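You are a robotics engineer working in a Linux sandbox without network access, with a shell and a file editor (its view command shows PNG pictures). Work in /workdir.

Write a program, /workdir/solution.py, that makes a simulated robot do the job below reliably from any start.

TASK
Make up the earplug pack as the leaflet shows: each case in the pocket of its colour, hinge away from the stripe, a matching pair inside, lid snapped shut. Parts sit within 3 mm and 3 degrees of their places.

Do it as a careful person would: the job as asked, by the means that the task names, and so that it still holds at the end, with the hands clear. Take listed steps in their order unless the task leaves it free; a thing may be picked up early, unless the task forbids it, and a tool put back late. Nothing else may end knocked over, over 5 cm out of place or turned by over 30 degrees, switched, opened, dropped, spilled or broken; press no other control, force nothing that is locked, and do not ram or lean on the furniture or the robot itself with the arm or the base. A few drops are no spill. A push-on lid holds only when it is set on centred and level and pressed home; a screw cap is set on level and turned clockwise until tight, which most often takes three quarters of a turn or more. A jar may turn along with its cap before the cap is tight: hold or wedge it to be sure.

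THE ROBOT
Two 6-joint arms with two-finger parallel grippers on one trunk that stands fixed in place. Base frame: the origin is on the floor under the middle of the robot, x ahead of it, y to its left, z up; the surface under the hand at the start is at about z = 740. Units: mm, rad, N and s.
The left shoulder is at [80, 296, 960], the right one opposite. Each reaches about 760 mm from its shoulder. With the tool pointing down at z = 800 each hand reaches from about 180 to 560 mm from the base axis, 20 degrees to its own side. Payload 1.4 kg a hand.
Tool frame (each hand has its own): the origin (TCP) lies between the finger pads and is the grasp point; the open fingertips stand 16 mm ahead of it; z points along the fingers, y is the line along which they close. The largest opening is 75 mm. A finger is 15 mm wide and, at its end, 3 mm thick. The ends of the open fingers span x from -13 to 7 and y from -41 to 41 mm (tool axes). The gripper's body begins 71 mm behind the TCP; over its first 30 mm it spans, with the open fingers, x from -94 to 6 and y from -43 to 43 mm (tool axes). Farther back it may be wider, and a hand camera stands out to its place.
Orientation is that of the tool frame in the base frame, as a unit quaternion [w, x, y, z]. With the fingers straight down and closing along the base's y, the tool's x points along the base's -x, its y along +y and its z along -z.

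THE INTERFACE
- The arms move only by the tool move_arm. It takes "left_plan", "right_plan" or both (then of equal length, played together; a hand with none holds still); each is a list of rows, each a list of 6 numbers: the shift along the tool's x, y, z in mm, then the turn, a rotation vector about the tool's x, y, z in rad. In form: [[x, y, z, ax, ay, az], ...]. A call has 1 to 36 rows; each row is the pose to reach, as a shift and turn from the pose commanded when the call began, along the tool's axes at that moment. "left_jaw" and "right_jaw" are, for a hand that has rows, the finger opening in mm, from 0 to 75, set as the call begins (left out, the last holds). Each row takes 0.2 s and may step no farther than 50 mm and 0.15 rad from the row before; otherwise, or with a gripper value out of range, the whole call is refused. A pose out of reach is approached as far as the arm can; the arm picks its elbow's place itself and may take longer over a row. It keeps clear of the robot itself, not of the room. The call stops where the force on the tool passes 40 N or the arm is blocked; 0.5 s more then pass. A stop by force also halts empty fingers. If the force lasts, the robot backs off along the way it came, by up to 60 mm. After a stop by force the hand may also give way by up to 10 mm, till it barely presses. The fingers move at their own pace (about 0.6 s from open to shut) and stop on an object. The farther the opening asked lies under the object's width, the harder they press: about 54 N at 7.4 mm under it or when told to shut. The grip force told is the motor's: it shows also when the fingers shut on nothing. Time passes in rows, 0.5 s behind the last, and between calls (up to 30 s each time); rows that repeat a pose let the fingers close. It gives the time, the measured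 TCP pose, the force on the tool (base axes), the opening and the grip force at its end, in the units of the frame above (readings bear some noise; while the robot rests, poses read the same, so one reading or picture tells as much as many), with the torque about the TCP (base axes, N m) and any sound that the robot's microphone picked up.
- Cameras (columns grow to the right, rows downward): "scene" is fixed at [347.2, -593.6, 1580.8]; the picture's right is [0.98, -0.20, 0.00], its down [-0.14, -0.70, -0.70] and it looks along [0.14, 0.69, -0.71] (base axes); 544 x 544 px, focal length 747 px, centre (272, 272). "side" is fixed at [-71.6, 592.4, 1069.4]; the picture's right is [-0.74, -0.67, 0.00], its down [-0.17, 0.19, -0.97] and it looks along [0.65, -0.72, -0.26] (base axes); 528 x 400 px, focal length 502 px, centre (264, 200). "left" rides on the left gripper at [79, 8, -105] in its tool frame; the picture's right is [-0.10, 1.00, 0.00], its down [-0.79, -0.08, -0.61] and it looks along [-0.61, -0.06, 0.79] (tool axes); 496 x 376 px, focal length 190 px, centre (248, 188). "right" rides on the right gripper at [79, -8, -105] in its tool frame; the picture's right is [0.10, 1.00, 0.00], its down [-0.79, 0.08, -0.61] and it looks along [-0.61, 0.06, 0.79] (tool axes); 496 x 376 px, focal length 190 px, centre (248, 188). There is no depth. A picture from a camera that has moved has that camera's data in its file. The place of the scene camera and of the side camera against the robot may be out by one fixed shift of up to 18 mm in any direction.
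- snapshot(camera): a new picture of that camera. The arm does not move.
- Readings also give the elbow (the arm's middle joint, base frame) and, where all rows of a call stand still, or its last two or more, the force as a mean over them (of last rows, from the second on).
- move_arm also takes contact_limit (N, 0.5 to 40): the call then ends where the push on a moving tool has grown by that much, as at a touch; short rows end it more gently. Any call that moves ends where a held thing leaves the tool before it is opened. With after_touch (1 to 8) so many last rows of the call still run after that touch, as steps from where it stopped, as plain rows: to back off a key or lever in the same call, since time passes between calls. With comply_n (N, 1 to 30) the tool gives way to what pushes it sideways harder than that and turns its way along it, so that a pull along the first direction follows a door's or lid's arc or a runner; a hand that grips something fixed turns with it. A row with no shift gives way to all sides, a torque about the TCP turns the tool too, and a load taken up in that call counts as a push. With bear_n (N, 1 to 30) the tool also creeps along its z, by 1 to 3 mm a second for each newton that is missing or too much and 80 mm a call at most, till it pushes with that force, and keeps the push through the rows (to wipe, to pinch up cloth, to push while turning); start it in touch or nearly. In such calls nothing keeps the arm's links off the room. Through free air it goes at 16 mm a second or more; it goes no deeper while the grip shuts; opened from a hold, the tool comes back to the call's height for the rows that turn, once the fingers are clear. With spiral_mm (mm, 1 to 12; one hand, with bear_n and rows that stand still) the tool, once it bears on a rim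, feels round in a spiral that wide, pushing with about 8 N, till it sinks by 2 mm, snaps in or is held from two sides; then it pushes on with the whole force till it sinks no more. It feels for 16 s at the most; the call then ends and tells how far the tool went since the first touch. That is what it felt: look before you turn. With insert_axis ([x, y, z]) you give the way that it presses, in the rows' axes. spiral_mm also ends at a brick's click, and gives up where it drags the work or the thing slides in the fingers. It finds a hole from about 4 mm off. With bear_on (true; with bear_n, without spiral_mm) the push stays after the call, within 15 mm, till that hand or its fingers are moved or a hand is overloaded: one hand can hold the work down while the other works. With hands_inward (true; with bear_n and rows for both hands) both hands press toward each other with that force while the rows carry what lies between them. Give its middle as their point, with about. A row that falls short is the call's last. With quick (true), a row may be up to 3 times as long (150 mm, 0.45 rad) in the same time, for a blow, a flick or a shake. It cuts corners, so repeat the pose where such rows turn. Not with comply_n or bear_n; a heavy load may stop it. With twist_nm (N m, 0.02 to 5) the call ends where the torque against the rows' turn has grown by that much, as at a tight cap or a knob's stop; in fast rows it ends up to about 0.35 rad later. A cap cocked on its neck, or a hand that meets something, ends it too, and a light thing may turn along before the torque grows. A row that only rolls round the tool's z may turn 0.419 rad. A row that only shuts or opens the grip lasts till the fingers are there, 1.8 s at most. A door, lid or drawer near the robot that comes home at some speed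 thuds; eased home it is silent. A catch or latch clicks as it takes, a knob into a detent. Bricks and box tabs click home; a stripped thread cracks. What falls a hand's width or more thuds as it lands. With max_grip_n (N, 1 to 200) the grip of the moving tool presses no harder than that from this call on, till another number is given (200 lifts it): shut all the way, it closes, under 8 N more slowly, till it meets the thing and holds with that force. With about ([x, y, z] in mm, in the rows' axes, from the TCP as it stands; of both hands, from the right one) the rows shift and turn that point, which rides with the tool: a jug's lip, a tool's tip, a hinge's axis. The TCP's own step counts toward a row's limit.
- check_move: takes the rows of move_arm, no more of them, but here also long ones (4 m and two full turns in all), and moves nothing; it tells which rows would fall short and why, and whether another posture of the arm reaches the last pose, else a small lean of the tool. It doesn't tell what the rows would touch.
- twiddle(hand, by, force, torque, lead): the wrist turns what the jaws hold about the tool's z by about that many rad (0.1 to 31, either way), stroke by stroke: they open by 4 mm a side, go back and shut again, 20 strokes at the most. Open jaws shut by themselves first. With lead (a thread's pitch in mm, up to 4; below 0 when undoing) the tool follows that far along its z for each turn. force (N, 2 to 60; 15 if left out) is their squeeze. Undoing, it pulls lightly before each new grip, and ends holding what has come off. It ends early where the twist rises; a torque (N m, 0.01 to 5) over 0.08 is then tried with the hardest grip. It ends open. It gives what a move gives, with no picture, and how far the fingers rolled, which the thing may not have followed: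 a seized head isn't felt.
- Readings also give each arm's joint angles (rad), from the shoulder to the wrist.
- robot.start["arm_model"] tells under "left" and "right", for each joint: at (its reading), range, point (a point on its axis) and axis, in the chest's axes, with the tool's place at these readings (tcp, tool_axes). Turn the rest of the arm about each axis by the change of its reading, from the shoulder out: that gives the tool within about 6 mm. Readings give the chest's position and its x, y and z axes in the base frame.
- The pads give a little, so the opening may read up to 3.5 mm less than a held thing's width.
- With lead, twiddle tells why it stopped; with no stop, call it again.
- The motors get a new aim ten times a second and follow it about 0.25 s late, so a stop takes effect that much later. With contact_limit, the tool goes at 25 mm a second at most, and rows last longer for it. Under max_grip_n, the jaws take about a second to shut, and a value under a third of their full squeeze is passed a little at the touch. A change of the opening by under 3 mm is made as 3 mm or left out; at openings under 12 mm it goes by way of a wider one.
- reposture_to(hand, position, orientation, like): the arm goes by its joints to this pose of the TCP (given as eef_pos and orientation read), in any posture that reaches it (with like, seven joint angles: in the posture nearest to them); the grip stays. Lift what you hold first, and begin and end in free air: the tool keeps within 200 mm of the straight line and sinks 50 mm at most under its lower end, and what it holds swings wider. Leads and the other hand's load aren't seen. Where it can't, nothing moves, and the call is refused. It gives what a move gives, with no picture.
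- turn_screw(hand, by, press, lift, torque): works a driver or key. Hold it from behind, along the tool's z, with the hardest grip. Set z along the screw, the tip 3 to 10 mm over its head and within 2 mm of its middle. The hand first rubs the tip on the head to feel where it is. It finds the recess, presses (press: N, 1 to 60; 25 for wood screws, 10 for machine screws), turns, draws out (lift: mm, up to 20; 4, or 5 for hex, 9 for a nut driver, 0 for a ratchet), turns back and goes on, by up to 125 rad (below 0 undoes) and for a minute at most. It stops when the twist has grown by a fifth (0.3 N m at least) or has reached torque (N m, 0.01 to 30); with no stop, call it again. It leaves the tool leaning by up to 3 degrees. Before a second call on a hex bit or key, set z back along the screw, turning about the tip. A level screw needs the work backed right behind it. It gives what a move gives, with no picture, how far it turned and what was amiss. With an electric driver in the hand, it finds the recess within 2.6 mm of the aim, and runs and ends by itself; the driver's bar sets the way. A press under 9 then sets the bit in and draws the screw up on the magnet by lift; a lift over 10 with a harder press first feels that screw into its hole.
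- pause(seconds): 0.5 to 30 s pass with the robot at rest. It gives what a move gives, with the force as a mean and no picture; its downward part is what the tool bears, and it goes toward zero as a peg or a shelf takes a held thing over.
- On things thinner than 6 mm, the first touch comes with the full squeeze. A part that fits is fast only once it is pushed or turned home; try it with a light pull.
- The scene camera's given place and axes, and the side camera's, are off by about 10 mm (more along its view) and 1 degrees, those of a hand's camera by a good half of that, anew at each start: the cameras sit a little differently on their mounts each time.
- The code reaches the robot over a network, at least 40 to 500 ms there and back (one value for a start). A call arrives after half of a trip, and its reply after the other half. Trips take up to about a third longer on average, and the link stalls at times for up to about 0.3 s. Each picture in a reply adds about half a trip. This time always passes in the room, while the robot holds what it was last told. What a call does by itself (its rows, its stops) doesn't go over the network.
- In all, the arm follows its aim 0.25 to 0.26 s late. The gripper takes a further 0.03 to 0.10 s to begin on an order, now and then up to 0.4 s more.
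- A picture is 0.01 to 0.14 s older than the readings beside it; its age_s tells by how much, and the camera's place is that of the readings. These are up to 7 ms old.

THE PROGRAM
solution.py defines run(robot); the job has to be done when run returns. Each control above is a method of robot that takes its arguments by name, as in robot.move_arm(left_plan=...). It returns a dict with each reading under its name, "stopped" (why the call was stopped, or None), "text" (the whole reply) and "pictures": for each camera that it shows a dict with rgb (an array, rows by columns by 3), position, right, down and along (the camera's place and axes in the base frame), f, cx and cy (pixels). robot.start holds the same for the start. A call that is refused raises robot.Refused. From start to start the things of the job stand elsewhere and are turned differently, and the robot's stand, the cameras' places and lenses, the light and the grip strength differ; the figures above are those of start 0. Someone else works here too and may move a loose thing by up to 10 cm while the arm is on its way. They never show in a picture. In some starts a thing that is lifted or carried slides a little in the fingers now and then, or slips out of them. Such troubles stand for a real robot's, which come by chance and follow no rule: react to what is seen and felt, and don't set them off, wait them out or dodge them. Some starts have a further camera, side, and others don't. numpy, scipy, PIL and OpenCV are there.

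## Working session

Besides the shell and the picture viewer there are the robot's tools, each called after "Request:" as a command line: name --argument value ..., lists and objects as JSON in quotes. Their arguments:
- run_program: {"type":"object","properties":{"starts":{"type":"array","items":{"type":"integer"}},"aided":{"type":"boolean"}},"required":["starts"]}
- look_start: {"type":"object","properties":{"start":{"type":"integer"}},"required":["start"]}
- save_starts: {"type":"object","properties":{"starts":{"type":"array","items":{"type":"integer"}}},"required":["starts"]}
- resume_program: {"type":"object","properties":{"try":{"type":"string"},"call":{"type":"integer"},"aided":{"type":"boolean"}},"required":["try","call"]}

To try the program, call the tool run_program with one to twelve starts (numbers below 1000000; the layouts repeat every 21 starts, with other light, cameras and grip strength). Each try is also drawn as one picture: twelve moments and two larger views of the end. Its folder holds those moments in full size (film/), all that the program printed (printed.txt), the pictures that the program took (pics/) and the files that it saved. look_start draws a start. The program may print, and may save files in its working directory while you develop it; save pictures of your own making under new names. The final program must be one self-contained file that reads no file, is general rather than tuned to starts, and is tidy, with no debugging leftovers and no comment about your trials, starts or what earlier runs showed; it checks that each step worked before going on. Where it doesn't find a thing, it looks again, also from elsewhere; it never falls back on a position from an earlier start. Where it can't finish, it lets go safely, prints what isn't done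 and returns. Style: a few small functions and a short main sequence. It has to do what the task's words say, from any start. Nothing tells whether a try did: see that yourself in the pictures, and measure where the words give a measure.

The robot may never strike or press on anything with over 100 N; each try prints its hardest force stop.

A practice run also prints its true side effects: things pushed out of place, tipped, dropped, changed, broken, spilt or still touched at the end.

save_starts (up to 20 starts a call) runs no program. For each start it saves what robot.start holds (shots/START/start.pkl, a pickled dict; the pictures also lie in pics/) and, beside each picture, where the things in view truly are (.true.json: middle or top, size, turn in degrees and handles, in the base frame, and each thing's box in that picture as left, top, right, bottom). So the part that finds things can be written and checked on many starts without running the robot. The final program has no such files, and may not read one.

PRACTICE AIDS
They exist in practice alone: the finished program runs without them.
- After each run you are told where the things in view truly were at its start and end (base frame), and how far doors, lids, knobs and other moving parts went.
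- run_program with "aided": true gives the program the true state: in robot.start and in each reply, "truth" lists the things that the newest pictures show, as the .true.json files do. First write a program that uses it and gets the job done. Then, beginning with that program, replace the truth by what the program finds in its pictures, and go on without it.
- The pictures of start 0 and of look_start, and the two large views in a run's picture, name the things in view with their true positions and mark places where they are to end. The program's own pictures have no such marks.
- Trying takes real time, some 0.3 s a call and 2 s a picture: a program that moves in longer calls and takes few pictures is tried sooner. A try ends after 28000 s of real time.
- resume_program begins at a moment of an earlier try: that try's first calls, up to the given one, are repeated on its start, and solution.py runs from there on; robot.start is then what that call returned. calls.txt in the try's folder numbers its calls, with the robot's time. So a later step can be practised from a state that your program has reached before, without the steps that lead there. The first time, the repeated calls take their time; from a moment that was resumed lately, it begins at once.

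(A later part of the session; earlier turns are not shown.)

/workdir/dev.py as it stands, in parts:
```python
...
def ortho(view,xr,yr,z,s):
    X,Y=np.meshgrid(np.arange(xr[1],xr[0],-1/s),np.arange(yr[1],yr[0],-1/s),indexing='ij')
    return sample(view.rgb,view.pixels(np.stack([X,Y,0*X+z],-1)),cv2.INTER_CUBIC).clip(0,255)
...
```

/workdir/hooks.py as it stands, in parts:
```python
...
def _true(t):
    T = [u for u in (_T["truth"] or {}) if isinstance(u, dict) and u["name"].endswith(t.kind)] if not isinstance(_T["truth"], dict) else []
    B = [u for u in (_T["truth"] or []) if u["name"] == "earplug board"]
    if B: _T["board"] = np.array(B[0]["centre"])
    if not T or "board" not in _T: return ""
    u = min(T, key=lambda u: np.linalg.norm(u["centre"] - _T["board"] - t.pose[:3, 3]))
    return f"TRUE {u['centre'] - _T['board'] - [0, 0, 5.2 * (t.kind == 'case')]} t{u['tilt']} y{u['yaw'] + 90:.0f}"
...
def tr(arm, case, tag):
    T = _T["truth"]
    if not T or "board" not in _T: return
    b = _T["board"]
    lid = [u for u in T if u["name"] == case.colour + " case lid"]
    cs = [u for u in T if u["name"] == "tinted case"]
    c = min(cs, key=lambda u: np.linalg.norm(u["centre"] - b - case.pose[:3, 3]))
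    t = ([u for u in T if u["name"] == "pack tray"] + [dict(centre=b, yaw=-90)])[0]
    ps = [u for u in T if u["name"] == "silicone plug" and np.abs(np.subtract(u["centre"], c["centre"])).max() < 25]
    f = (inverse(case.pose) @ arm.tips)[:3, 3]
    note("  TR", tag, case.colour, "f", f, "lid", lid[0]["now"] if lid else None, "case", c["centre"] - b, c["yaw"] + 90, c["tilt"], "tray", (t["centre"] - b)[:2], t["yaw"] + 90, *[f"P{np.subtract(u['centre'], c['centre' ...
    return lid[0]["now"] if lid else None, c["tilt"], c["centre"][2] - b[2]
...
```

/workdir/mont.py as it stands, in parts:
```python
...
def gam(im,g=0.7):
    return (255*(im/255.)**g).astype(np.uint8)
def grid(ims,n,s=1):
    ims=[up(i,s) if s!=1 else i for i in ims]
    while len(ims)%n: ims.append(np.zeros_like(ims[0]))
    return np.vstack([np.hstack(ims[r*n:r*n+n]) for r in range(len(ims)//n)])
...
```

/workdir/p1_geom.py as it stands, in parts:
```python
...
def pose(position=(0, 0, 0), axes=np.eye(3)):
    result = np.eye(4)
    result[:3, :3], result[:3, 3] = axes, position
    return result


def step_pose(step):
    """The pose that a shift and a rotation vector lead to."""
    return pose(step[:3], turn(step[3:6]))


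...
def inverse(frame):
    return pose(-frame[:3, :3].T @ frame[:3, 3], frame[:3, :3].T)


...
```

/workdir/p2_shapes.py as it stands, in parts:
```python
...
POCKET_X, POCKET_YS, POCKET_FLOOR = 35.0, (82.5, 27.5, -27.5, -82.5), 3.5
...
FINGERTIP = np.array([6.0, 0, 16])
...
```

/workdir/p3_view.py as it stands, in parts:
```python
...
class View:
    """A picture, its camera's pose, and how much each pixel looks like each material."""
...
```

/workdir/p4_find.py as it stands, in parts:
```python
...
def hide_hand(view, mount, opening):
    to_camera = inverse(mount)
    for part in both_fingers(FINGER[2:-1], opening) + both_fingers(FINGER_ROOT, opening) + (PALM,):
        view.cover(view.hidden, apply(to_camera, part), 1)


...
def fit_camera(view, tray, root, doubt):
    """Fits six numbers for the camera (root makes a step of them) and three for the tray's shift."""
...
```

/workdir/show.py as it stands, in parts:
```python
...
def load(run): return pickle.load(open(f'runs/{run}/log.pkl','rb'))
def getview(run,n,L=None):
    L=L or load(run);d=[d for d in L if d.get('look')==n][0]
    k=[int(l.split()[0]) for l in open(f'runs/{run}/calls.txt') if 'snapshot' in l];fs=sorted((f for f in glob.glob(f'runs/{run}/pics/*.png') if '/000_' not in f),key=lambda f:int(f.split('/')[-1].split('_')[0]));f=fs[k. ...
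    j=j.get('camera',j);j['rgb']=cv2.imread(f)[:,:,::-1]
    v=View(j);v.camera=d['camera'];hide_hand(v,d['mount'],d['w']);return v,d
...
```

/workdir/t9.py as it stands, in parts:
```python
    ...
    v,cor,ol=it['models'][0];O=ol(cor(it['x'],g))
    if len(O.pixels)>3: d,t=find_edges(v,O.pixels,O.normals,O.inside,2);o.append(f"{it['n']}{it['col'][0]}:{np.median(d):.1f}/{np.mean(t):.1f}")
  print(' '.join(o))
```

```bash
cd /workdir && ls runs/021_start7/pics | head -5; ls runs/021_start7/pics | wc -l; sed -n 392,402p runs/021_start0/log.txt | cut -c1-200; cat c2.py show.py sm.py; cat dev.py | head -60
```

```text
000_left.json
000_left.png
000_right.json
000_right.png
000_scene.json
414
 281 look (32.3,-75.8,24.5|r-0.3 p25.1 y-0.0) jump[ 0.4 -0.3  0.9] sh 0.96 chi 0.7 tray[1.2 0.5]
 282 l 7r (30.3,-74.3,15.5|r0.2 p24.4 y-0.0) dq[ 0 17  0  0  0  0] miss[ 0 -1  2  1  0  0] w10.6 F[-3  3 -1] 
 283 look (29.8,-74.2,15.3|r0.3 p24.3 y-0.0) jump[-0.5  0.1 -0.2] sh 0.94 chi 0.5 tray[1.1 0.5]
 284 l 3r (29.8,-74.2,15.3|r0.3 p24.3 y-0.0) dq[0 0 0 0 0 0] miss[0 0 0 0 0 0] w14.4 F[-4  3  0] 
 285 l 7r (29.1,-74.0,37.8|r0.5 p23.9 y-0.0) dq[ -1 -29 -52  80   0  -1] miss[ -1 -13   9  -5   0  -1] w14.4 F[ 6 -5  1] 
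 286 l 6r (49.8,-84.0,51.4|r0.1 p27.6 y-0.1) dq[   3   34 -117   17   31   -9] miss[ -1 -16  19  -9   2   0] w14.4 F[10 -6  0] 
     look failed sh 0.02 chi 0.1 tray[1.1 0.5]
TROUBLE in fill_case the left camera doesn't find the board
FILL_CASE blue
 288 l 22r (-167.5,279.4,183.9|r0.4 p11.3 y-3.1) dq[ -796 -1106  1180   168  -294  -793] miss[-2 14  5  5 -1  0] w14.4 F[-2 -1  0] 
PICK right blue plug (-5.5,0.0,-1.3|r0.0 p30.0 y-0.0)
"""crop around a board point: python c2.py RUN n:x:y[,n:x:y] [half=..] [s=..]"""
from show import *
def cropat(run,n,p,half=(50,40),s=5,g=.7,L=None):
    v,d=getview(run,n,L)
    c=v.pixels(np.array(p,float));c=np.clip(c,half,np.array([496,376])-half).astype(int)
    im=draw(v,[],s=s,g=g)[s*(c[1]-half[1]):s*(c[1]+half[1]),s*(c[0]-half[0]):s*(c[0]+half[0])].copy()
    cv2.putText(im,str(n),(3,14),0,.5,(255,255,255));return im
if __name__=='__main__':
    a=sys.argv;o={k:eval(v) for k,v in (x.split('=') for x in a[3:])};n=o.pop('n',3);L=load(a[1])
    cv2.imwrite('v/a.png',grid([cropat(a[1],int(k.split(':')[0]),[float(k.split(':')[1]),float(k.split(':')[2]),12],L=L,**o) for k in a[2].split(',')],n))
from dev import *
def load(run): return pickle.load(open(f'runs/{run}/log.pkl','rb'))
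def getview(run,n,L=None):
    L=L or load(run);d=[d for d in L if d.get('look')==n][0]
    k=[int(l.split()[0]) for l in open(f'runs/{run}/calls.txt') if 'snapshot' in l];fs=sorted((f for f in glob.glob(f'runs/{run}/pics/*.png') if '/000_' not in f),key=lambda f:int(f.split('/')[-1].split('_')[0]));f=fs[k.index(n)];j=json.load(open(f[:-4]+'.json'))
    j=j.get('camera',j);j['rgb']=cv2.imread(f)[:,:,::-1]
    v=View(j);v.camera=d['camera'];hide_hand(v,d['mount'],d['w']);return v,d
def crop(run,n,half=(62,50),s=4,things=None,over=True,g=.7):
    L=load(run);v,d=getview(run,n,L)
    T=things or [Thing(*e['thing']) for e in L if e.get('fit')==n][-1:]
    O=[body_outline(v,apply(inverse(v.camera)@t.pose,t.corners()),t.parts(),t.colour+' tint',CASE_LINES if t.kind=='case' else []) for t in T]
    c=v.pixels(T[0].pose[:3,3]+[10*(T[0].kind=='case'),0,10*(T[0].kind=='case')] if T else d['tips'][:3,3])
    c=np.clip(c,half,np.array([496,376])-half).astype(int)
    im=draw(v,O if over else [],s=s,g=g)[s*(c[1]-half[1]):s*(c[1]+half[1]),s*(c[0]-half[0]):s*(c[0]+half[0])].copy()
    cv2.putText(im,str(n),(3,14),0,.5,(255,255,255));return im
if __name__=='__main__':
    a=sys.argv;o={k:eval(v) for k,v in (x.split('=') for x in a[3:])};n=o.pop('n',3)
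    cv2.imwrite('v/a.png',grid([crop(a[1],int(k),**o) for k in a[2].split(',')],n))
"""short summary of runs: python sm.py 017"""
import sys,glob,re
for f in sorted(glob.glob(f'/workdir/runs/{sys.argv[1]}*/log.txt')):
    t=open(f).read().split('\n');n=0;o=[]
    for l in t:
        m=re.match(r' *(\d+) ',l)
        if m: n=m.group(1)
        if l.startswith('TROUBLE in') and l.split()[2].endswith('_case'): o.append(f'{n}:{l[11:][:110]}')
        if 'Error' in l or 'Refused' in l: o.append(l[:100])
    print(f.split('/')[-2],n,'calls');[print('    ',x) for x in o]
import pickle,json,glob,time,os,sys
for _f in ('p1_geom','p2_shapes','p3_view','p4_find'): exec(compile(open(f'/workdir/{_f}.py').read(),_f+'.py','exec'))
from mont import up,gam,grid,scatter
np.set_printoptions(precision=2,suppress=True,linewidth=200)
def qm(q): return Rotation.from_quat([q[1],q[2],q[3],q[0]]).as_matrix()
def handpics(run):
    L=pickle.load(open(f'runs/{run}/log.pkl','rb'))
    return [dict(tag=d['tag'],side=c,pic=p,read=pose(*d['read']),jaw=d['jaw'],q=d['q'],run=run) for d in L[1:] for c,p in d.get('pictures',{}).items() if c in('left','right') and 'read' in d]
def startpics(i):
    s=pickle.load(open(f'shots/{i}/start.pkl','rb'))
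    return [dict(tag='s',side=c,pic=s['pictures'][c],read=pose(s[c+'_eef_pos'],qm(s[c+'_orientation'])),jaw=s[c+'_gripper_width'],run=i) for c in('left','right')]
def boardy(i):
    ys=[t['centre'][1] for f in glob.glob(f'shots/{i%21}/pics/*.true.json') for t in json.load(open(f))['things'] if t['name']=='tinted case']
    return (min(ys)+max(ys))/2
def draw(view,outs,s=2,g=0.7,meas=3):
    im=gam(up(view.rgb[:,:,::-1].astype(np.uint8),s),g).copy()
    for o in outs:
        if len(o.pixels)==0: continue
        gap,tr=find_edges(view,o.pixels,o.normals,o.inside,meas)
        for p,n,d,t in zip(o.pixels,o.normals,gap,tr):
            c=(0,255,0) if t>0.3 and abs(d)<1 else (0,0,255) if t>0.3 else (255,0,255)
            a=((p+0.5)*s-0.5)
            if s>=4: cv2.circle(im,tuple(np.round(a).astype(int).tolist()),1,c,-1)
            else: im[int(np.clip(round(a[1]),0,im.shape[0]-1)),int(np.clip(round(a[0]),0,im.shape[1]-1))]=c
    return im
def ortho(view,xr,yr,z,s):
    X,Y=np.meshgrid(np.arange(xr[1],xr[0],-1/s),np.arange(yr[1],yr[0],-1/s),indexing='ij')
    return sample(view.rgb,view.pixels(np.stack([X,Y,0*X+z],-1)),cv2.INTER_CUBIC).clip(0,255)
def rect(x0,x1,y0,y1,z,n=(1,1)):
    c=np.array([[x0,y0,z],[x0,y1,z],[x1,y1,z],[x1,y0,z]],float)
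    return np.vstack([np.linspace(c[i],c[(i+1)%4],n[i%2],endpoint=False) for i in range(4)])
def rrect(hx,hy,r,z,n=4):
    out=[]
    for k,(sx,sy) in enumerate([(-1,-1),(-1,1),(1,1),(1,-1)]):
        a=np.radians(270-90*k-np.linspace(0,90,n))
        out.append(np.c_[sx*(hx-r)+r*np.cos(a),sy*(hy-r)+r*np.sin(a),np.full(n,z)])
    return np.vstack(out)
def ba(items,g0,gs,iters=(3,2,2,2),names=None):
    """items: list of dict(models=[(view,corners(x,g),outline(c))], x, spread)"""
    g=np.array(g0,float);gs=np.array(gs,float);G=len(g)
    for reach in iters:
        lin=[]
        for it in items:
            A=[];B=[];D=[];T=[]
            for v,cor,ol in it['models']:
                o=ol(cor(it['x'],g))
                if len(o.pixels)<4: continue
                d,t=find_edges(v,o.pixels,o.normals,o.inside,reach)
                sp=np.array(it['spread'],float)
                A.append(np.array([((o.place(cor(it['x']+e,g))-o.pixels)*o.normals).sum(1) for e in np.diag(sp*.01)]).reshape(len(sp),len(d)).T/(sp*.01))
                B.append(np.array([((o.place(cor(it['x'],g+e))-o.pixels)*o.normals).sum(1) for e in np.diag(gs*.01)]).T/(gs*.01))
                D.append(d);T.append(t)
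            lin.append((np.vstack(A),np.vstack(B),np.concatenate(D),np.concatenate(T)) if D else None)
        dg=np.zeros(G);dx=[np.zeros(len(it['x'])) for it in items]
        for wid in (4,2,1,1):
            S=np.diag(gs**-2.);r=-(g-g0)/gs**2;keep=[];res=[]
            for it,l,x in zip(items,lin,dx):
                if l is None: keep.append(None);continue
                A,B,d,t=l;m=d-A@x-B@dg;w=t/(1+(m/(.5*wid))**2)**2;sp=np.array(it['spread'],float)
                Hi=np.linalg.inv(A.T*w@A+np.diag(sp**-2.));C=A.T*w@B;b=A.T*w@d-it['x']/sp**2
```

```bash
cd /workdir
cat > pic.py <<'E'
from dev import *
def rawpic(run,n):
    k=[int(l.split()[0]) for l in open(f'runs/{run}/calls.txt') if 'snapshot' in l];fs=sorted((f for f in glob.glob(f'runs/{run}/pics/*.png') if '/000_' not in f),key=lambda f:int(f.split('/')[-1].split('_')[0]));return fs[k.index(n)]
if __name__=='__main__':
    ims=[gam(cv2.imread(rawpic(a.split(':')[0],int(a.split(':')[1]))),.7) for a in sys.argv[1:]]
    cv2.imwrite('v/a.png',grid(ims,2))
E
rm -f v/a.png; python pic.py 021_start0:283 021_start0:287 021_start7:339 021_start7:341
```

```text
(no output)
```

View /workdir/v/a.png

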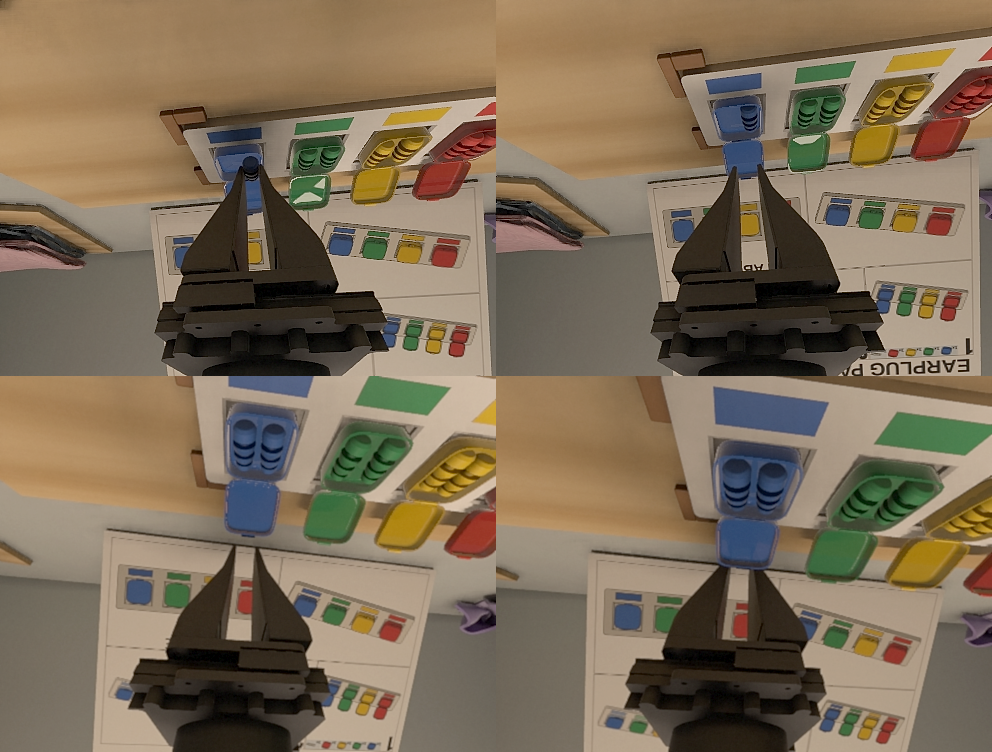

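```bash
cd /workdir && cat > t20.py <<'E'
from pic import *
for run,n in (('021_start0',283),('021_start0',287),('021_start7',339),('021_start7',341)):
    f=rawpic(run,n);j=json.load(open(f[:-4]+'.json'));print(run,n,j)
E
python t20.py; grep -n "^ *28[5-8]" runs/021_start0/calls.txt | cut -c1-400; python - <<'E'
import pickle
L=pickle.load(open('/workdir/runs/021_start0/log.pkl','rb'))
for d in L:
    if d.get('n') in (285,286,288): print(d['n'],d['q0'],d['q'],d['cmd'][-1],d['text'])
E
```

```text
021_start0 283 {'position': [421.9, 10.4, 850.7], 'right': [0.1023, 0.9947, -0.0125], 'down': [0.4391, -0.0338, 0.8978], 'along': [0.8926, -0.0974, -0.4402], 'f': 189.9, 'cx': 248.0, 'cy': 188.0, 'age_s': 0.051}
021_start0 287 {'position': [434.8, 3.8, 875.5], 'right': [0.1012, 0.9948, 0.0002], 'down': [0.4012, -0.041, 0.9151], 'along': [0.9104, -0.0926, -0.4033], 'f': 189.9, 'cx': 248.0, 'cy': 188.0, 'age_s': 0.045}
021_start7 339 {'position': [484.7, -57.6, 859.4], 'right': [-0.0918, 0.9954, -0.0264], 'down': [0.3827, 0.0598, 0.9219], 'along': [0.9193, 0.0746, -0.3864], 'f': 189.9, 'cx': 248.0, 'cy': 188.0, 'age_s': 0.037}
021_start7 341 {'position': [487.0, -58.2, 825.6], 'right': [-0.0862, 0.996, -0.0227], 'down': [0.3651, 0.0527, 0.9295], 'along': [0.927, 0.0718, -0.3682], 'f': 189.9, 'cx': 248.0, 'cy': 188.0, 'age_s': 0.048}
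285:285 441.6 s move_arm
286:286 443.6 s move_arm
287:287 443.8 s snapshot
288:288 449.1 s move_arm
285 [0.581 1.1   0.923 0.702 1.765 0.538] [0.581 1.084 0.862 0.787 1.765 0.538] [0.58045187 1.07127818 0.87142648 0.78217714 1.76481698 0.53747001] dth: 14.2
right_grip_force: 0.1
right_joint angles: [-0.093, 0.237, 0.0, 1.681, 1.129, 1.525, -0.093]
right_elbow: [142.2, -306.7, 1217.0]
left joints allow a turn about the tool's z of: [2.618, -1.396]
chest position: [0.1, 0.0, 960.0]
chest axes: [[1.0, 0.0, 0.0], [0.0, 1.0, 0.0], [0.0, 0.0, 1.0]]
286 [0.581 1.084 0.862 0.787 1.765 0.538] [0.585 1.134 0.726 0.813 1.794 0.529] [0.58420396 1.11763787 0.7452478  0.80400701 1.79642776 0.52930661] dth: 14.2
right_grip_force: 0.1
right_joint angles: [-0.093, 0.237, 0.0, 1.681, 1.129, 1.525, -0.093]
right_elbow: [142.2, -306.7, 1217.0]
left joints allow a turn about the tool's z of: [2.618, -1.396]
chest position: [0.1, 0.0, 960.0]
chest axes: [[1.0, 0.0, 0.0], [0.0, 1.0, 0.0], [0.0, 0.0, 1.0]]
288 [0.585 1.134 0.726 0.813 1.794 0.529] [-0.209  0.014  1.901  0.976  1.501 -0.264] [-0.21147191  0.02803428  1.90639448  0.98060506  1.50022893 -0.26378047] dth: 14.2
right_grip_force: 0.1
right_joint angles: [-0.093, 0.237, 0.0, 1.681, 1.129, 1.525, -0.093]
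right_elbow: [142.2, -306.7, 1217.0]
left joints allow a turn about the tool's z of: [1.745, -2.443]
chest position: [0.1, 0.0, 960.0]
chest axes: [[1.0, 0.0, 0.0], [0.0, 1.0, 0.0], [0.0, 0.0, 1.0]]
```

```bash
cd /workdir && cat > t20.py <<'E'
from pic import *
from show import *
ims=[]
for run,n0,n in (('021_start0',283,287),('021_start7',339,341)):
    L=load(run);v0,d=getview(run,n0,L)
    def raw(n):
        f=rawpic(run,n);j=json.load(open(f[:-4]+'.json'));j['rgb']=cv2.imread(f)[:,:,::-1];return View(j)
    a,b=raw(n0),raw(n)
    b.camera=d['camera']@inverse(a.camera)@b.camera;hide_hand(b,d['mount'],14)
    for doubt in (2,20):
        root=np.diag([1,1,1,.005,.005,.005])*doubt/2
        num,sh,_=fit_camera(b,d['tray'],root,doubt);print(run,doubt,root@num[:6]*[1,1,1,57,57,57],num[6:],sh)
    e=[e for e in L if e.get('n')==n-1][0];print(e['tips'][:3,3],(b.camera@inverse(d['mount'])@pose(FINGERTIP))[:3,3],(b.camera@step_pose(root@num[:6])@inverse(d['mount'])@pose(FINGERTIP))[:3,3])
E
python t20.py
```

```text
021_start0 2 [ 1.39 -1.16 -1.09  0.14  0.18 -0.06] [ 0.07 -0.14  0.  ] 0.7948275862068965
021_start0 20 [ 1.66 -1.39 -1.31  0.07  0.14 -0.06] [-0.06  0.02  0.  ] 0.7948275862068965
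[ 49.82 -84.01  51.37] [ 46.53 -81.79  44.06] [ 44.84 -79.59  43.35]
021_start7 2 [ 1.07  0.7   0.65 -0.13  0.04  0.02] [-0.06 -0.1  -0.  ] 0.7916666666666666
021_start7 20 [ 1.18  0.73  0.7  -0.12  0.03  0.02] [-0.02 -0.   -0.  ] 0.7934027777777778
[104.7  -80.89  11.75] [ 98.72 -85.87   3.67] [ 99.7  -84.48   4.27]
```

```bash
cd /workdir
cat > t21.py <<'E'
from show import *
def items(run):
    """looks taken from (50,y,55) with truth of plugs in the case below"""
    L=load(run);out=[];B=None
    for d in L:
        if 'look' not in d: continue
        T=d['truth'] or []
        for u in T:
            if u['name']=='earplug board': B=np.array(u['centre'])
        p=d['tips'][:3,3]
        if abs(p[0]-50)<6 and abs(p[2]-55)<8 and d['w']<16 and d['w']>12.5:
            cs=[u for u in T if u['name']=='tinted case'];c=min(cs,key=lambda u:abs(u['centre'][1]-B[1]-p[1]))
            ps=[np.subtract(u['centre'],c['centre']) for u in T if u['name']=='silicone plug' and np.abs(np.subtract(u['centre'],c['centre'])).max()<25]
            k=[t for t in d['clutter'] if t[0]=='case'];t=min(k,key=lambda t:abs(t[2][1,3]-p[1]))
            v,_=getview(run,d['look'],L)
            out.append(dict(run=run,n=d['look'],view=v,colour=t[1],case=np.array(c['centre'])-B,plugs=ps,tray=d['tray'],y=min(POCKET_YS,key=lambda y:abs(y-p[1]))))
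    return out
if __name__=='__main__':
    ims=[]
    for s in (0,1,4,7):
        for it in items(f'021_start{s}')[:8]:
            im=ortho(it['view'],(35-24,35+28),(it['y']-20,it['y']+20),14,3)[:,:,::-1].astype(np.uint8);im=gam(im,.7).copy()
            cv2.putText(im,f"{it['n']} "+','.join(f'{p[1]:.0f}' for p in it['plugs']),(2,150),0,.4,(255,255,255));ims.append(im)
    cv2.imwrite('v/a.png',grid(ims,8))
E
rm -f v/a.png; python t21.py
```

```text
(no output)
```

View /workdir/v/a.png

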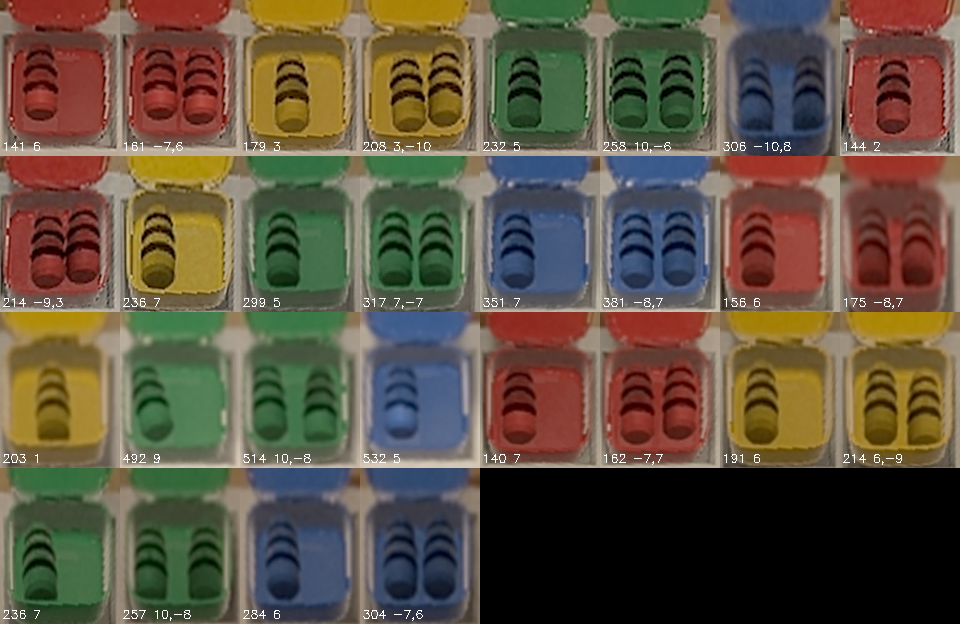

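```bash
cd /workdir && ls runs/021_start0 runs/021_start0/film | head -40; python - <<'E'
import json
j=json.load(open('/workdir/shots/0/pics/000_scene.true.json'))
print([k for k in j]); 
for t in j['things'][:30]: print(t)
E
```

```text
runs/021_start0:
calls.txt
film
film.png
log.pkl
log.txt
pics
printed.txt
solution.py
state111.pkl
state306.pkl

runs/021_start0/film:
00_0s.png
01_42s.png
02_64s.png
03_102s.png
04_148s.png
05_209s.png
06_262s.png
07_365s.png
08_507s.png
09_665s.png
10_740s.png
11_849s.png
['time_s', 'things']
{'name': 'tinted case', 'centre': [535.0, 245.0, 756.0], 'size': [35.0, 35.0, 10.0], 'yaw': -90.0, 'tilt': 0, 'foot_top_z': [751.0, 762.0], 'box': [280, 251, 304, 270]}
{'name': 'silicone plug', 'centre': [438.0, -28.0, 766.0], 'size': [11.0, 24.0, 11.0], 'yaw': -90.0, 'tilt': 0, 'foot_top_z': [760.0, 771.0], 'box': [254, 403, 273, 413]}
{'name': 'silicone plug', 'centre': [438.0, 236.0, 766.0], 'size': [11.0, 24.0, 11.0], 'yaw': -90.0, 'tilt': 0, 'foot_top_z': [760.0, 771.0], 'box': [225, 266, 240, 274]}
{'name': 'tinted case', 'centre': [535.0, -155.0, 756.0], 'size': [35.0, 35.0, 10.0], 'yaw': -90.0, 'tilt': 0, 'foot_top_z': [751.0, 762.0], 'box': [343, 467, 376, 498]}
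{'name': 'silicone plug', 'centre': [438.0, 140.0, 766.0], 'size': [11.0, 24.0, 11.0], 'yaw': -90.0, 'tilt': 0, 'foot_top_z': [760.0, 771.0], 'box': [234, 310, 251, 319]}
{'name': 'silicone plug', 'centre': [438.0, -124.0, 766.0], 'size': [11.0, 24.0, 11.0], 'yaw': -90.0, 'tilt': 0, 'foot_top_z': [760.0, 771.0], 'box': [268, 466, 287, 477]}
{'name': 'tinted case', 'centre': [535.0, 315.0, 756.0], 'size': [35.0, 35.0, 10.0], 'yaw': -90.0, 'tilt': 0, 'foot_top_z': [751.0, 762.0], 'box': [271, 223, 295, 242]}
{'name': 'silicone plug', 'centre': [438.0, 188.0, 766.0], 'size': [11.0, 24.0, 11.0], 'yaw': -90.0, 'tilt': 0, 'foot_top_z': [760.0, 771.0], 'box': [229, 287, 245, 296]}
{'name': 'silicone plug', 'centre': [438.0, 20.0, 766.0], 'size': [11.0, 24.0, 11.0], 'yaw': -90.0, 'tilt': 0, 'foot_top_z': [760.0, 771.0], 'box': [248, 374, 266, 384]}
{'name': 'tinted case', 'centre': [535.0, -85.0, 756.0], 'size': [35.0, 35.0, 10.0], 'yaw': -90.0, 'tilt': 0, 'foot_top_z': [751.0, 762.0], 'box': [330, 420, 360, 449]}
{'name': 'silicone plug', 'centre': [438.0, -76.0, 766.0], 'size': [11.0, 24.0, 11.0], 'yaw': -90.0, 'tilt': 0, 'foot_top_z': [760.0, 771.0], 'box': [261, 433, 280, 444]}
{'name': 'silicone plug', 'centre': [438.0, 284.0, 766.0], 'size': [11.0, 24.0, 11.0], 'yaw': -90.0, 'tilt': 0, 'foot_top_z': [760.0, 771.0], 'box': [220, 245, 236, 253]}
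{'name': 'red case lid', 'centre': [571.0, 245.0, 767.0], 'handles': [[584.0, 245.0, 780.0]], 'moves': 'turns', 'axis': [0.0, 1.0, 0.0], 'pivot': [553.0, 245.0, 761.0], 'now': 146.3, 'shut_open': [0.0, 170.0], 'box': [303, 241, 324, 265]}
{'name': 'green case lid', 'centre': [571.0, 315.0, 767.0], 'handles': [[584.0, 315.0, 780.0]], 'moves': 'turns', 'axis': [0.0, 1.0, 0.0], 'pivot': [553.0, 315.0, 761.0], 'now': 146.3, 'shut_open': [0.0, 170.0], 'box': [294, 213, 314, 235]}
{'name': 'earplug board', 'centre': [510.0, 80.0, 751.0], 'size': [560.0, 220.0, 22.0], 'yaw': -90.0, 'tilt': 0, 'foot_top_z': [740.0, 762.0], 'box': [200, 212, 436, 542]}
{'name': 'yellow pyjama top', 'centre': [480.0, -566.0, 768.0], 'corners': [[389.0, -488.0, 753.0], [465.0, -677.0, 751.0], [597.0, -614.0, 748.0], [485.0, -466.0, 778.0]], 'top_z': 813.0, 'own_corners': [[417.0, -548.0, 742.0], [446.0, -635.0, 742.0], [476.0, -662.0, 741.0], [436.0, -483.0, 741.0]], 'lies_open': 0.2, 'neck': [580.0, -586.0, 742.0]}
```

View /workdir/start0/pics/000_scene.png

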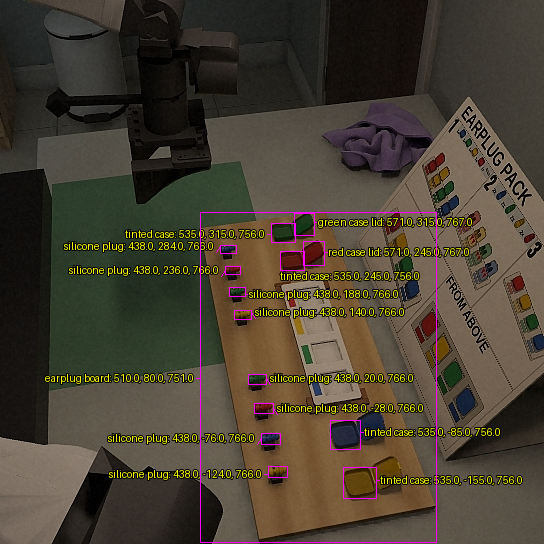

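```bash
cd /workdir && for s in 0 1 3 4 7 8; do echo "== $s"; grep "TR filled" runs/021_start$s/log.txt | sed 's/.*TR filled//; s/f \[.*tray//' | tr '\n' '|' ; echo; grep "TR after" runs/021_start$s/log.txt | awk 'NR%4==0' | sed 's/.*TR after//; s/f \[.*tray//' | tr '\n' '|'; echo; done; ls v | head -50; rm -f v/a.png; python - <<'E'
import cv2,glob
from mont import *
im=cv2.imread('/workdir/shots/0/pics/000_side.png');print(im.shape)
E
```

```text
== 0
 red  [31.  0.] 0.0 P[ 0. -7.  3.]0,0 P[2. 6. 3.]0,0| yellow  [31.  0.] 0.0 P[-1.  3.  3.]5,45 P[  1. -10.   3.]0,33| green  [31.  1.] 0.0 P[-1. 10.  3.]3,0 P[ 0. -6.  3.]0,0| blue  [31.  1.] 0.0 P[ -1. -10.   3.]0,45 P[-2.  8.  3.]1,0|
 blue  [29.  1.] 0.0 P[ -1. -10.   3.]0,45 P[-1.  3.  3.]5,45| green  [29.  1.] 0.0 P[-2.  9.  3.]6,0 P[-1. -6.  3.]9,0| yellow  [29.  1.] 0.0 P[-1.  6.  3.]11,0 P[  1. -10.   3.]0,45| red  [29.  1.] 0.0 P[ 1. -6.  3.]7,0 P[2. 5. 3.]3,0|
== 1
 red  [30.  1.] 0.0 P[ 2. -9.  3.]0,18 P[0. 3. 3.]0,45| yellow  [30.  1.] 0.0 P[0. 7. 3.]0,0 P[-1. -7.  3.]0,0| green  [30.  1.] 0.0 P[-1.  7.  3.]0,0 P[-1. -7.  3.]-1,0| blue  [30.  1.] 0.0 P[ 1. -8.  3.]0,0 P[0. 7. 3.]0,0|
 blue  [29.  1.] 0.0 P[ 1. -7.  3.]3,0 P[0. 7. 3.]3,0| green  [29.  1.] 0.0 P[-1.  8.  3.]2,0 P[-1. -6.  3.]3,0| yellow  [29.  1.] 0.0 P[-1.  6.  2.]6,0 P[-2. -8.  2.]6,0| red  [29.  1.] 0.0 P[ 1. -9.  3.]0,0 P[0. 7. 3.]2,0|
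== 3
 red  [30.  1.] 0.0 P[ 0. -7.  3.]0,0 P[0. 9. 3.]1,0| yellow  [30.  1.] 0.0 P[-3.  7.  3.]1,0 P[ 0. -8.  3.]-1,0| green  [30.  1.] 0.0 P[0. 9. 3.]13,0 P[-1. -7.  3.]0,0| blue  [30.  1.] 0.0 P[ 1. -7.  3.]0,0 P[0. 7. 3.]0,0|
 blue  [30.  1.] 0.0 P[ 1. -8.  3.]4,17 P[0. 4. 3.]4,35| green  [29.  1.] 0.0 P[1. 9. 3.]12,0 P[ 0. -5.  3.]7,0| yellow  [29.  1.] 0.0 P[-2.  7.  3.]3,0 P[ 0. -7.  3.]3,0| red  [29.  1.] 0.0 P[ 0. -6.  3.]7,0 P[0. 8. 3.]7,0|
== 4
 red  [30.  1.] 0.0 P[ 1. -8.  3.]-1,0 P[0. 7. 3.]1,0| yellow  [30.  1.] 0.0 P[-1.  2.  3.]1,45| green  [30.  1.] 0.0 P[ 1. 10.  3.]5,45 P[-1. -8.  3.]1,0| blue  [30.  1.] 0.0 P[ 1. -8.  3.]0,0 P[1. 9. 3.]0,45|
 blue  [29.  1.] 0.0 P[ 1. -7.  3.]3,0 P[1. 9. 3.]-1,45| green  [29.  1.] 0.0 P[1. 5. 3.]7,0 P[-2. -8.  3.]3,0| yellow  [29.  1.] 0.0 P[-1.  3.  3.]9,45| red  [29.  1.] 0.0 P[ 0. -9.  3.]4,0 P[-1.  5.  3.]7,0|
== 7
 red  [30.  0.] 0.0 P[ 2. -7.  3.]0,0 P[0. 7. 3.]0,0| yellow  [30.  0.] 0.0 P[0. 6. 2.]0,0 P[-2. -9.  2.]1,0| green  [30.  0.] 0.0 P[-2. 10.  3.]0,0 P[-1. -8.  3.]0,0| blue  [30.  0.] 0.0 P[ 1. -7.  3.]0,0 P[1. 6. 3.]0,0|
 green  [29.  0.] 0.0 P[-1.  9.  3.]0,0 P[-1. -8.  3.]-3,0| yellow  [29.  0.] 0.0 P[0. 6. 3.]2,0 P[-2. -8.  3.]0,0| red  [29.  0.] 0.0 P[ 2. -9.  3.]4,0 P[1. 5. 3.]6,0|
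== 8
 red  [30.  0.] 0.0 P[ 0. -6.  3.]0,0 P[1. 8. 3.]-2,0| yellow  [30.  0.] 0.0 P[-2.  8.  3.]0,0 P[-1. -7.  3.]0,0| green  [30.  0.] 0.0 P[-1.  9.  3.]-5,0 P[-1. -8.  3.]-1,0| blue  [30.  0.] 0.0 P[ 0. -7.  3.]0,0 P[1. 8. 3.]-1,0|
 blue  [29.  0.] 0.0 P[ 0. -8.  3.]4,0 P[0. 4. 3.]3,29| green  [30.  0.] 0.0 P[-2.  8.  3.]5,0 P[-2. -6.  3.]5,0| yellow  [29.  0.] 0.0 P[-2.  8.  3.]5,0 P[ 0. -6.  3.]5,0| red  [29.  0.] 0.0 P[ 1. -6.  3.]5,0 P[1. 8. 3.]5,0|
a.png
b.png
c.png
d.png
(400, 528, 3)
```

```bash
cd /workdir && cat > pl.py <<'E'
"""time course of plugs inside the cases: python pl.py 021_start8"""
from show import *
def course(run):
    L=load(run);B=None;last={};out={}
    for d in L:
        if 'look' not in d: continue
        T=d['truth'] or []
        for u in T:
            if u['name']=='earplug board': B=np.array(u['centre'])
        for c in [u for u in T if u['name']=='tinted case']:
            cb=np.array(c['centre'])-B
            if abs(cb[0]-35)>4 or abs(cb[1])>90: continue
            k=int(round((cb[1]+82.5)/55))
            lid=[u['now'] for u in T if u['name'].endswith('lid') and abs(u['pivot'][1]-c['centre'][1])<10]
            ps=sorted(((*np.subtract(u['centre'],c['centre'])[1::-1].astype(int),int(u['yaw']+90),u['tilt']) for u in T if u['name']=='silicone plug' and np.abs(np.subtract(u['centre'],c['centre'])[:2]).max()<15 and u['centre'][2]-c['centre'][2]<4.5),reverse=True)
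            s=' '.join(f'y{p[0]} x{p[1]} {p[2]}°'+(f' r{p[3]}' if p[3] else '')+';' for p in ps)+(f' L{lid[0]:.0f}' if lid and lid[0]<100 else '')
            key=(tuple(p[2] for p in ps),bool(lid and lid[0]<100))
            if len(ps)>=len(last.get(k,((),))[0]) and ps and key!=last.get(k): out.setdefault(k,[]).append(f"{d['look']}: {s}");last[k]=key
    return out
if __name__=='__main__':
    for k,v in course(sys.argv[1]).items(): print(k,' | '.join(v))
E
python pl.py 021_start8; python pl.py 021_start3
```

```text
3 133: y8 x1 -1°; | 157: y8 x1 -2°; y-6 x0 0°; | 353: y8 x1 -1°; y-6 x0 0°; | 381: y5 x1 0° r21; y-7 x0 1°; | 384: y7 x1 1°; y-7 x0 1°; | 395: y7 x1 0°; y-7 x0 2°; | 422: y8 x1 0°; y-6 x0 3°; | 437: y8 x1 1°; y-6 x0 4°; | 477: y8 x1 3°; y-7 x0 5°; L16 | 480: y8 x1 3°; y-7 x0 5°; | 488: y7 x1 4°; y-7 x0 5°; L16 | 491: y7 x1 4°; y-6 x0 5°; | 497: y8 x1 5°; y-6 x0 5°; L18 | 500: y8 x1 5°; y-6 x0 5°; | 506: y8 x1 5°; y-6 x0 6°; L2 | 511: y8 x1 5°; y-6 x1 5°; L-0
2 184: y8 x-2 0°; | 215: y8 x-2 0°; y-7 x-1 0°; | 381: y9 x-2 1°; y-7 x-1 1°; | 395: y8 x-2 1°; y-7 x0 2°; | 422: y8 x-2 1°; y-7 x-1 3°; | 437: y8 x-2 2°; y-7 x0 4°; L17 | 440: y8 x-2 2°; y-7 x0 4°; | 446: y8 x-2 3°; y-7 x0 4°; L14 | 449: y8 x-2 3°; y-7 x0 4°; | 455: y8 x-2 4°; y-6 x0 4°; L16 | 458: y8 x-2 4°; y-6 x0 4°; | 464: y8 x-2 5°; y-6 x0 5°; L-0
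1 240: y9 x-1 -1°; | 263: y9 x-1 -5°; y-8 x-1 -1°; | 346: y8 x-1 -3°; y-8 x-1 0°; | 381: y8 x-1 -2° r3; y-8 x-1 -2° r1; | 384: y9 x-1 -2°; y-8 x-1 -1°; | 395: y9 x-1 0°; y-7 x-1 1°; L6 | 398: y9 x-2 0°; y-7 x-1 1°; | 404: y8 x-2 2°; y-7 x-1 2°; L17 | 407: y8 x-2 2°; y-7 x-1 2°; | 413: y8 x-2 2°; y-7 x-1 2°; L11 | 416: y8 x-2 2°; y-7 x-1 2°; | 420: y8 x-2 3°; y-7 x-1 3°; | 422: y8 x-3 5°; y-6 x-2 5°; L2 | 469: y8 x-2 5°; y-6 x-2 5°; | 471: y8 x-2 5°; y-6 x-2 5°; L-0 | 477: y8 x-2 5°; y-6 x-1 5°; | 482: y8 x-2 5°; y-6 x-1 5°; L-0 | 488: y8 x-2 5°; y-6 x-1 5°; | 493: y8 x-2 5°; y-6 x-1 5°; L-0 | 497: y8 x-2 5°; y-6 x-1 5°; | 502: y8 x-2 5°; y-6 x-1 5°; L-0 | 506: y8 x-2 5°; y-6 x-1 5°;
0 312: y7 x1 -1°; | 334: y8 x1 -1°; y-7 x0 0°; | 346: y7 x1 0°; y-7 x1 0°; L17 | 349: y7 x1 0°; y-7 x1 0°; | 353: y7 x1 1°; y-7 x0 2°; | 357: y8 x0 1°; y-7 x0 2°; L7 | 360: y7 x0 1°; y-7 x0 2°; | 372: y8 x0 1°; y-7 x0 2°; L23 | 375: y8 x0 1°; y-7 x0 2°; | 381: y4 x0 3° r28; y-8 x0 3°; L-0 | 384: y4 x0 3° r29; y-8 x0 4°; L-0 | 395: y4 x1 3° r29; y-8 x0 3°; L-0 | 422: y5 x0 4° r32; y-7 x0 4°; L-0 | 429: y5 x0 4° r32; y-7 x0 4°; | 431: y5 x0 4° r32; y-7 x0 4°; L-0 | 433: y5 x0 4° r32; y-7 x0 4°; | 437: y4 x1 3° r33; y-7 x0 3°;
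3 154: y7 x1 0°; | 174: y9 x0 1°; y-7 x0 0°; | 439: y9 x1 1°; y-6 x1 2°; | 466: y9 x1 2°; y-6 x0 4°; | 562: y9 x1 4°; y-6 x1 4°; | 566: y8 x1 5°; y-6 x1 5°; L26 | 569: y8 x1 5°; y-6 x1 5°; | 577: y8 x1 6°; y-6 x1 6°; L22 | 580: y8 x1 6°; y-6 x1 6°; | 586: y8 x1 6°; y-6 x1 6°; L25 | 589: y8 x1 6°; y-6 x1 6°; | 595: y8 x0 7°; y-6 x1 7°; L2
2 230: y7 x-3 1°; | 272: y7 x-3 1°; y-8 x0 -1°; | 439: y7 x-3 1°; y-8 x0 0°; | 466: y7 x-3 2°; y-8 x0 1°; | 522: y7 x-2 2°; y-8 x1 2°; L19 | 525: y7 x-2 2°; y-8 x1 2°; | 531: y7 x-2 3°; y-8 x0 3°; L17 | 534: y7 x-2 3°; y-8 x0 3°; | 540: y7 x-2 3°; y-8 x0 3°; L20 | 543: y7 x-2 3°; y-8 x0 3°; | 549: y7 x-2 3°; y-7 x1 3°; L-0
1 319: y7 x1 12°; | 369: y9 x0 13°; y-7 x-1 0°; | 439: y9 x1 12°; y-7 x0 0°; | 457: y9 x1 13°; y-7 x0 0°; | 466: y9 x1 14°; y-6 x0 3°; | 480: y9 x1 12°; y-6 x0 4°; L10 | 483: y9 x1 13°; y-6 x0 4°; | 489: y9 x1 12°; y-6 x0 4°; L17 | 492: y9 x1 12°; y-6 x0 4°; | 496: y9 x1 12°; y-6 x0 5°; | 498: y9 x1 11°; y-6 x0 6°; L10 | 501: y9 x1 12°; y-6 x0 6°; | 507: y9 x0 12°; y-5 x-1 7°; L2 | 540: y9 x1 13°; y-5 x0 7°; L-0 | 554: y9 x1 13°; y-5 x0 7°; | 556: y9 x1 13°; y-5 x0 7°; L-0 | 566: y9 x1 13°; y-5 x0 7°; | 571: y9 x1 13°; y-5 x0 7°; L-0 | 577: y9 x1 13°; y-5 x0 7°; | 582: y9 x1 13°; y-5 x0 7°; L-0 | 586: y9 x1 13°; y-5 x0 7°; | 591: y9 x1 13°; y-5 x0 7°; L-0 | 595: y9 x1 13°; y-5 x0 7°; | 604: y9 x1 13°; y-5 x0 7°; L-0
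0 411: y7 x0 1°; | 431: y7 x0 0°; y-7 x1 0°; | 439: y7 x0 1°; y-6 x1 2°; L10 | 442: y7 x0 1°; y-6 x1 2°; | 448: y8 x-1 3°; y-6 x0 3°; L12 | 451: y7 x0 3°; y-6 x1 3°; | 457: y4 x0 4° r32; y-8 x1 4° r18; L15 | 460: y4 x0 4° r32; y-8 x1 4° r18; | 466: y4 x-1 4° r35; y-8 x0 4° r17; L-0 | 514: y4 x0 4° r39; y-8 x1 4° r16; | 516: y4 x0 4° r39; y-8 x1 4° r16; L-0 | 518: y4 x0 4° r39; y-8 x1 4° r16;
```

```bash
cd /workdir
cat > t22.py <<'E'
"""held plug just before release and after"""
from show import *
def rel(run):
    L=load(run);B=None
    for i,d in enumerate(L):
        for u in d.get('truth') or []:
            if u['name']=='earplug board': B=np.array(u['centre'])
        if 'cmd' in d and 13<d['w']<15.5 and len(d['cmd'])<=6 and abs(d['tips'][0,3]-30)<8 and d['tips'][2,3]<19:
            a=[e for e in L[:i] if 'look' in e][-1]; 
            if a['w']>12.5: continue
            b=[e for e in L[i:] if 'look' in e][0]
            def P(e):
                T=e['truth'];c=min([u for u in T if u['name']=='tinted case'],key=lambda u:np.abs(np.subtract(u['centre'],B)-d['tips'][:3,3])[:2].max())
                ps=[(np.subtract(u['centre'],c['centre']),u['yaw']+90,u['tilt']) for u in T if u['name']=='silicone plug' and np.abs(np.subtract(u['centre'],c['centre'])).max()<25]
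                return ' '.join(f'({p[0][0]:.0f},{p[0][1]:.0f},{p[0][2]:.0f}|{p[1]:.0f},{p[2]})' for p in sorted(ps,key=lambda p:-p[0][1]))
            T=a['tips'];print(run[-6:],a['look'],a['side'][0],f"z{T[2,3]:.1f} r{np.degrees(np.arcsin(T[2,1])):.1f} w{a['w']:.1f}",P(a),'->',P(b))
for r in sys.argv[1:]: rel(r)
E
python t22.py 021_start{0,1,3,4,7,8}
```

```text
start0 137 l z17.0 r-0.4 w10.1 (2,6,9|0,0) -> (2,6,3|0,0)
start0 157 l z17.1 r0.1 w10.6 (2,6,3|0,0) (0,-7,9|0,0) -> (2,6,3|0,0) (0,-7,3|0,0)
start0 175 l z15.9 r-0.0 w10.6 (1,6,9|0,0) -> (-1,3,3|2,45)
start0 204 l z17.1 r0.1 w10.3 (-1,2,2|3,45) (2,-7,9|0,1) -> (-1,3,3|5,45) (1,-10,3|0,33)
start0 228 l z17.0 r0.0 w10.6 (0,7,9|-1,0) -> (-1,5,3|0,0)
start0 254 l z15.2 r0.6 w10.6 (-1,6,2|0,0) (0,-7,7|0,2) -> (-1,10,3|3,0) (0,-6,3|0,0)
start0 283 l z15.3 r0.3 w10.6 (0,9,8|0,1) -> (-2,8,3|1,0)
start0 302 r z17.0 r-0.1 w10.6 (-2,8,3|1,0) (0,-6,11|0,1) -> (-2,8,3|1,0) (-1,-10,3|0,45)
start1 140 l z16.4 r0.1 w10.3 (1,8,10|0,0) -> (0,2,3|-1,45)
start1 210 l z17.0 r0.4 w10.3 (0,3,2|0,45) (2,-7,10|0,1) -> (0,3,3|0,45) (2,-9,3|0,18)
start1 232 l z15.5 r0.4 w10.5 (0,7,8|0,0) -> (0,7,3|0,0)
start1 262 r z16.6 r-0.1 w10.7 (0,7,3|0,0) (-1,-7,10|0,0) -> (0,7,3|0,0) (-1,-7,3|0,0)
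start1 295 r z14.8 r-0.3 w10.5 (0,7,7|1,2) -> (-1,5,3|1,0)
start1 313 r z16.9 r-0.0 w10.5 (-1,5,2|1,0) (-1,-6,10|-1,1) -> (-1,7,3|0,0) (-1,-7,3|-1,0)
start1 347 r z15.5 r-0.2 w10.5 (0,7,8|0,0) -> (0,7,3|0,0)
start1 377 r z16.2 r-0.4 w10.5 (0,7,3|0,0) (1,-8,10|0,1) -> (0,7,3|0,0) (1,-8,3|0,0)
start3 150 l z15.5 r-0.1 w10.2 (2,7,8|0,0) -> (1,7,3|0,0)
start3 170 l z15.8 r0.2 w10.6 (1,7,2|0,0) (1,-6,8|0,0) -> (0,9,3|1,0) (0,-7,3|0,0)
start3 226 l z15.1 r0.2 w10.6 (-2,7,9|-1,1) -> (-3,7,3|1,0)
start3 267 r z16.5 r0.1 w10.6 (-3,7,3|1,0) (0,-8,9|-1,0) -> (-3,7,3|1,0) (0,-8,3|-1,0)
start3 315 l z15.2 r-0.1 w10.9 (1,8,10|1,8) -> (1,7,3|12,0)
start3 365 r z16.9 r0.0 w10.2 (1,7,3|12,0) (-1,-6,9|0,1) -> (0,9,3|13,0) (-1,-7,3|0,0)
start3 406 l z15.5 r0.0 w10.6 (2,7,9|0,0) -> (0,7,3|1,0)
start3 427 r z15.2 r-0.0 w10.6 (0,7,3|1,0) (1,-7,8|0,0) -> (0,7,3|0,0) (1,-7,3|0,0)
start4 152 l z16.1 r-0.4 w10.5 (0,6,9|0,0) -> (0,6,3|0,0)
start4 171 r z16.0 r-0.3 w10.5 (0,6,3|0,0) (1,-8,9|-1,2) -> (0,7,3|1,0) (1,-8,3|-1,0)
start4 199 r z16.3 r-0.8 w10.5 (-2,6,10|0,0) -> (-1,1,3|1,45)
start4 488 r z15.4 r0.1 w10.5 (0,7,8|-1,0) -> (0,9,3|14,33)
start4 510 r z15.7 r0.0 w10.5 (0,9,3|14,33) (-2,-8,9|0,0) -> (1,10,3|5,45) (-1,-8,3|1,0)
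start4 528 r z14.7 r-0.3 w10.1 (1,5,8|0,0) -> (1,5,3|0,0)
start4 560 r z15.7 r-0.0 w10.5 (1,6,3|0,4) (2,-8,8|0,1) -> (1,9,3|0,45) (1,-8,3|0,0)
start7 136 l z16.1 r-0.1 w10.6 (2,6,9|-1,0) -> (0,7,3|0,0)
start7 158 l z17.1 r0.4 w10.3 (0,7,3|0,0) (2,-7,9|0,0) -> (0,7,3|0,0) (2,-7,3|0,0)
start7 187 l z16.9 r0.0 w10.3 (1,6,10|0,0) -> (0,6,3|0,0)
start7 208 r z15.5 r-0.2 w10.6 (0,6,3|0,0) (-2,-9,8|1,1) -> (0,6,2|0,0) (-2,-9,2|1,0)
start7 232 l z15.7 r0.6 w10.3 (0,6,8|0,0) -> (-2,7,3|3,0)
start7 253 r z15.4 r-0.2 w10.6 (-2,7,3|3,0) (-1,-8,9|0,0) -> (-2,10,3|0,0) (-1,-8,3|0,0)
start7 279 l z13.7 r0.3 w10.6 (1,7,7|0,1) -> (1,6,3|1,0)
start7 300 r z17.1 r-0.1 w10.3 (1,6,3|1,0) (1,-7,10|0,0) -> (1,6,3|0,0) (1,-7,3|0,0)
start8 129 l z15.6 r0.6 w10.5 (1,8,9|-1,1) -> (1,8,3|-1,0)
start8 153 l z15.5 r-0.0 w10.2 (1,8,3|-1,0) (0,-5,8|0,0) -> (1,8,3|-2,0) (0,-6,3|0,0)
start8 180 l z15.4 r0.2 w10.5 (-1,8,9|-1,0) -> (-2,8,3|0,0)
start8 211 r z14.9 r0.8 w10.2 (-2,8,3|0,0) (-1,-7,7|0,1) -> (-2,8,3|0,0) (-1,-7,3|0,0)
start8 236 l z14.8 r-0.1 w10.5 (-1,8,7|-1,4) -> (-1,9,3|-1,0)
start8 259 r z14.3 r-0.0 w10.5 (-1,9,3|-1,0) (-1,-8,7|0,1) -> (-1,9,3|-5,0) (-1,-8,3|-1,0)
start8 307 l z16.0 r-0.5 w10.5 (1,7,9|-1,1) -> (1,7,3|-1,0)
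start8 330 r z15.4 r0.3 w10.2 (1,7,3|-1,0) (0,-7,9|0,1) -> (1,8,3|-1,0) (0,-7,3|0,0)
```

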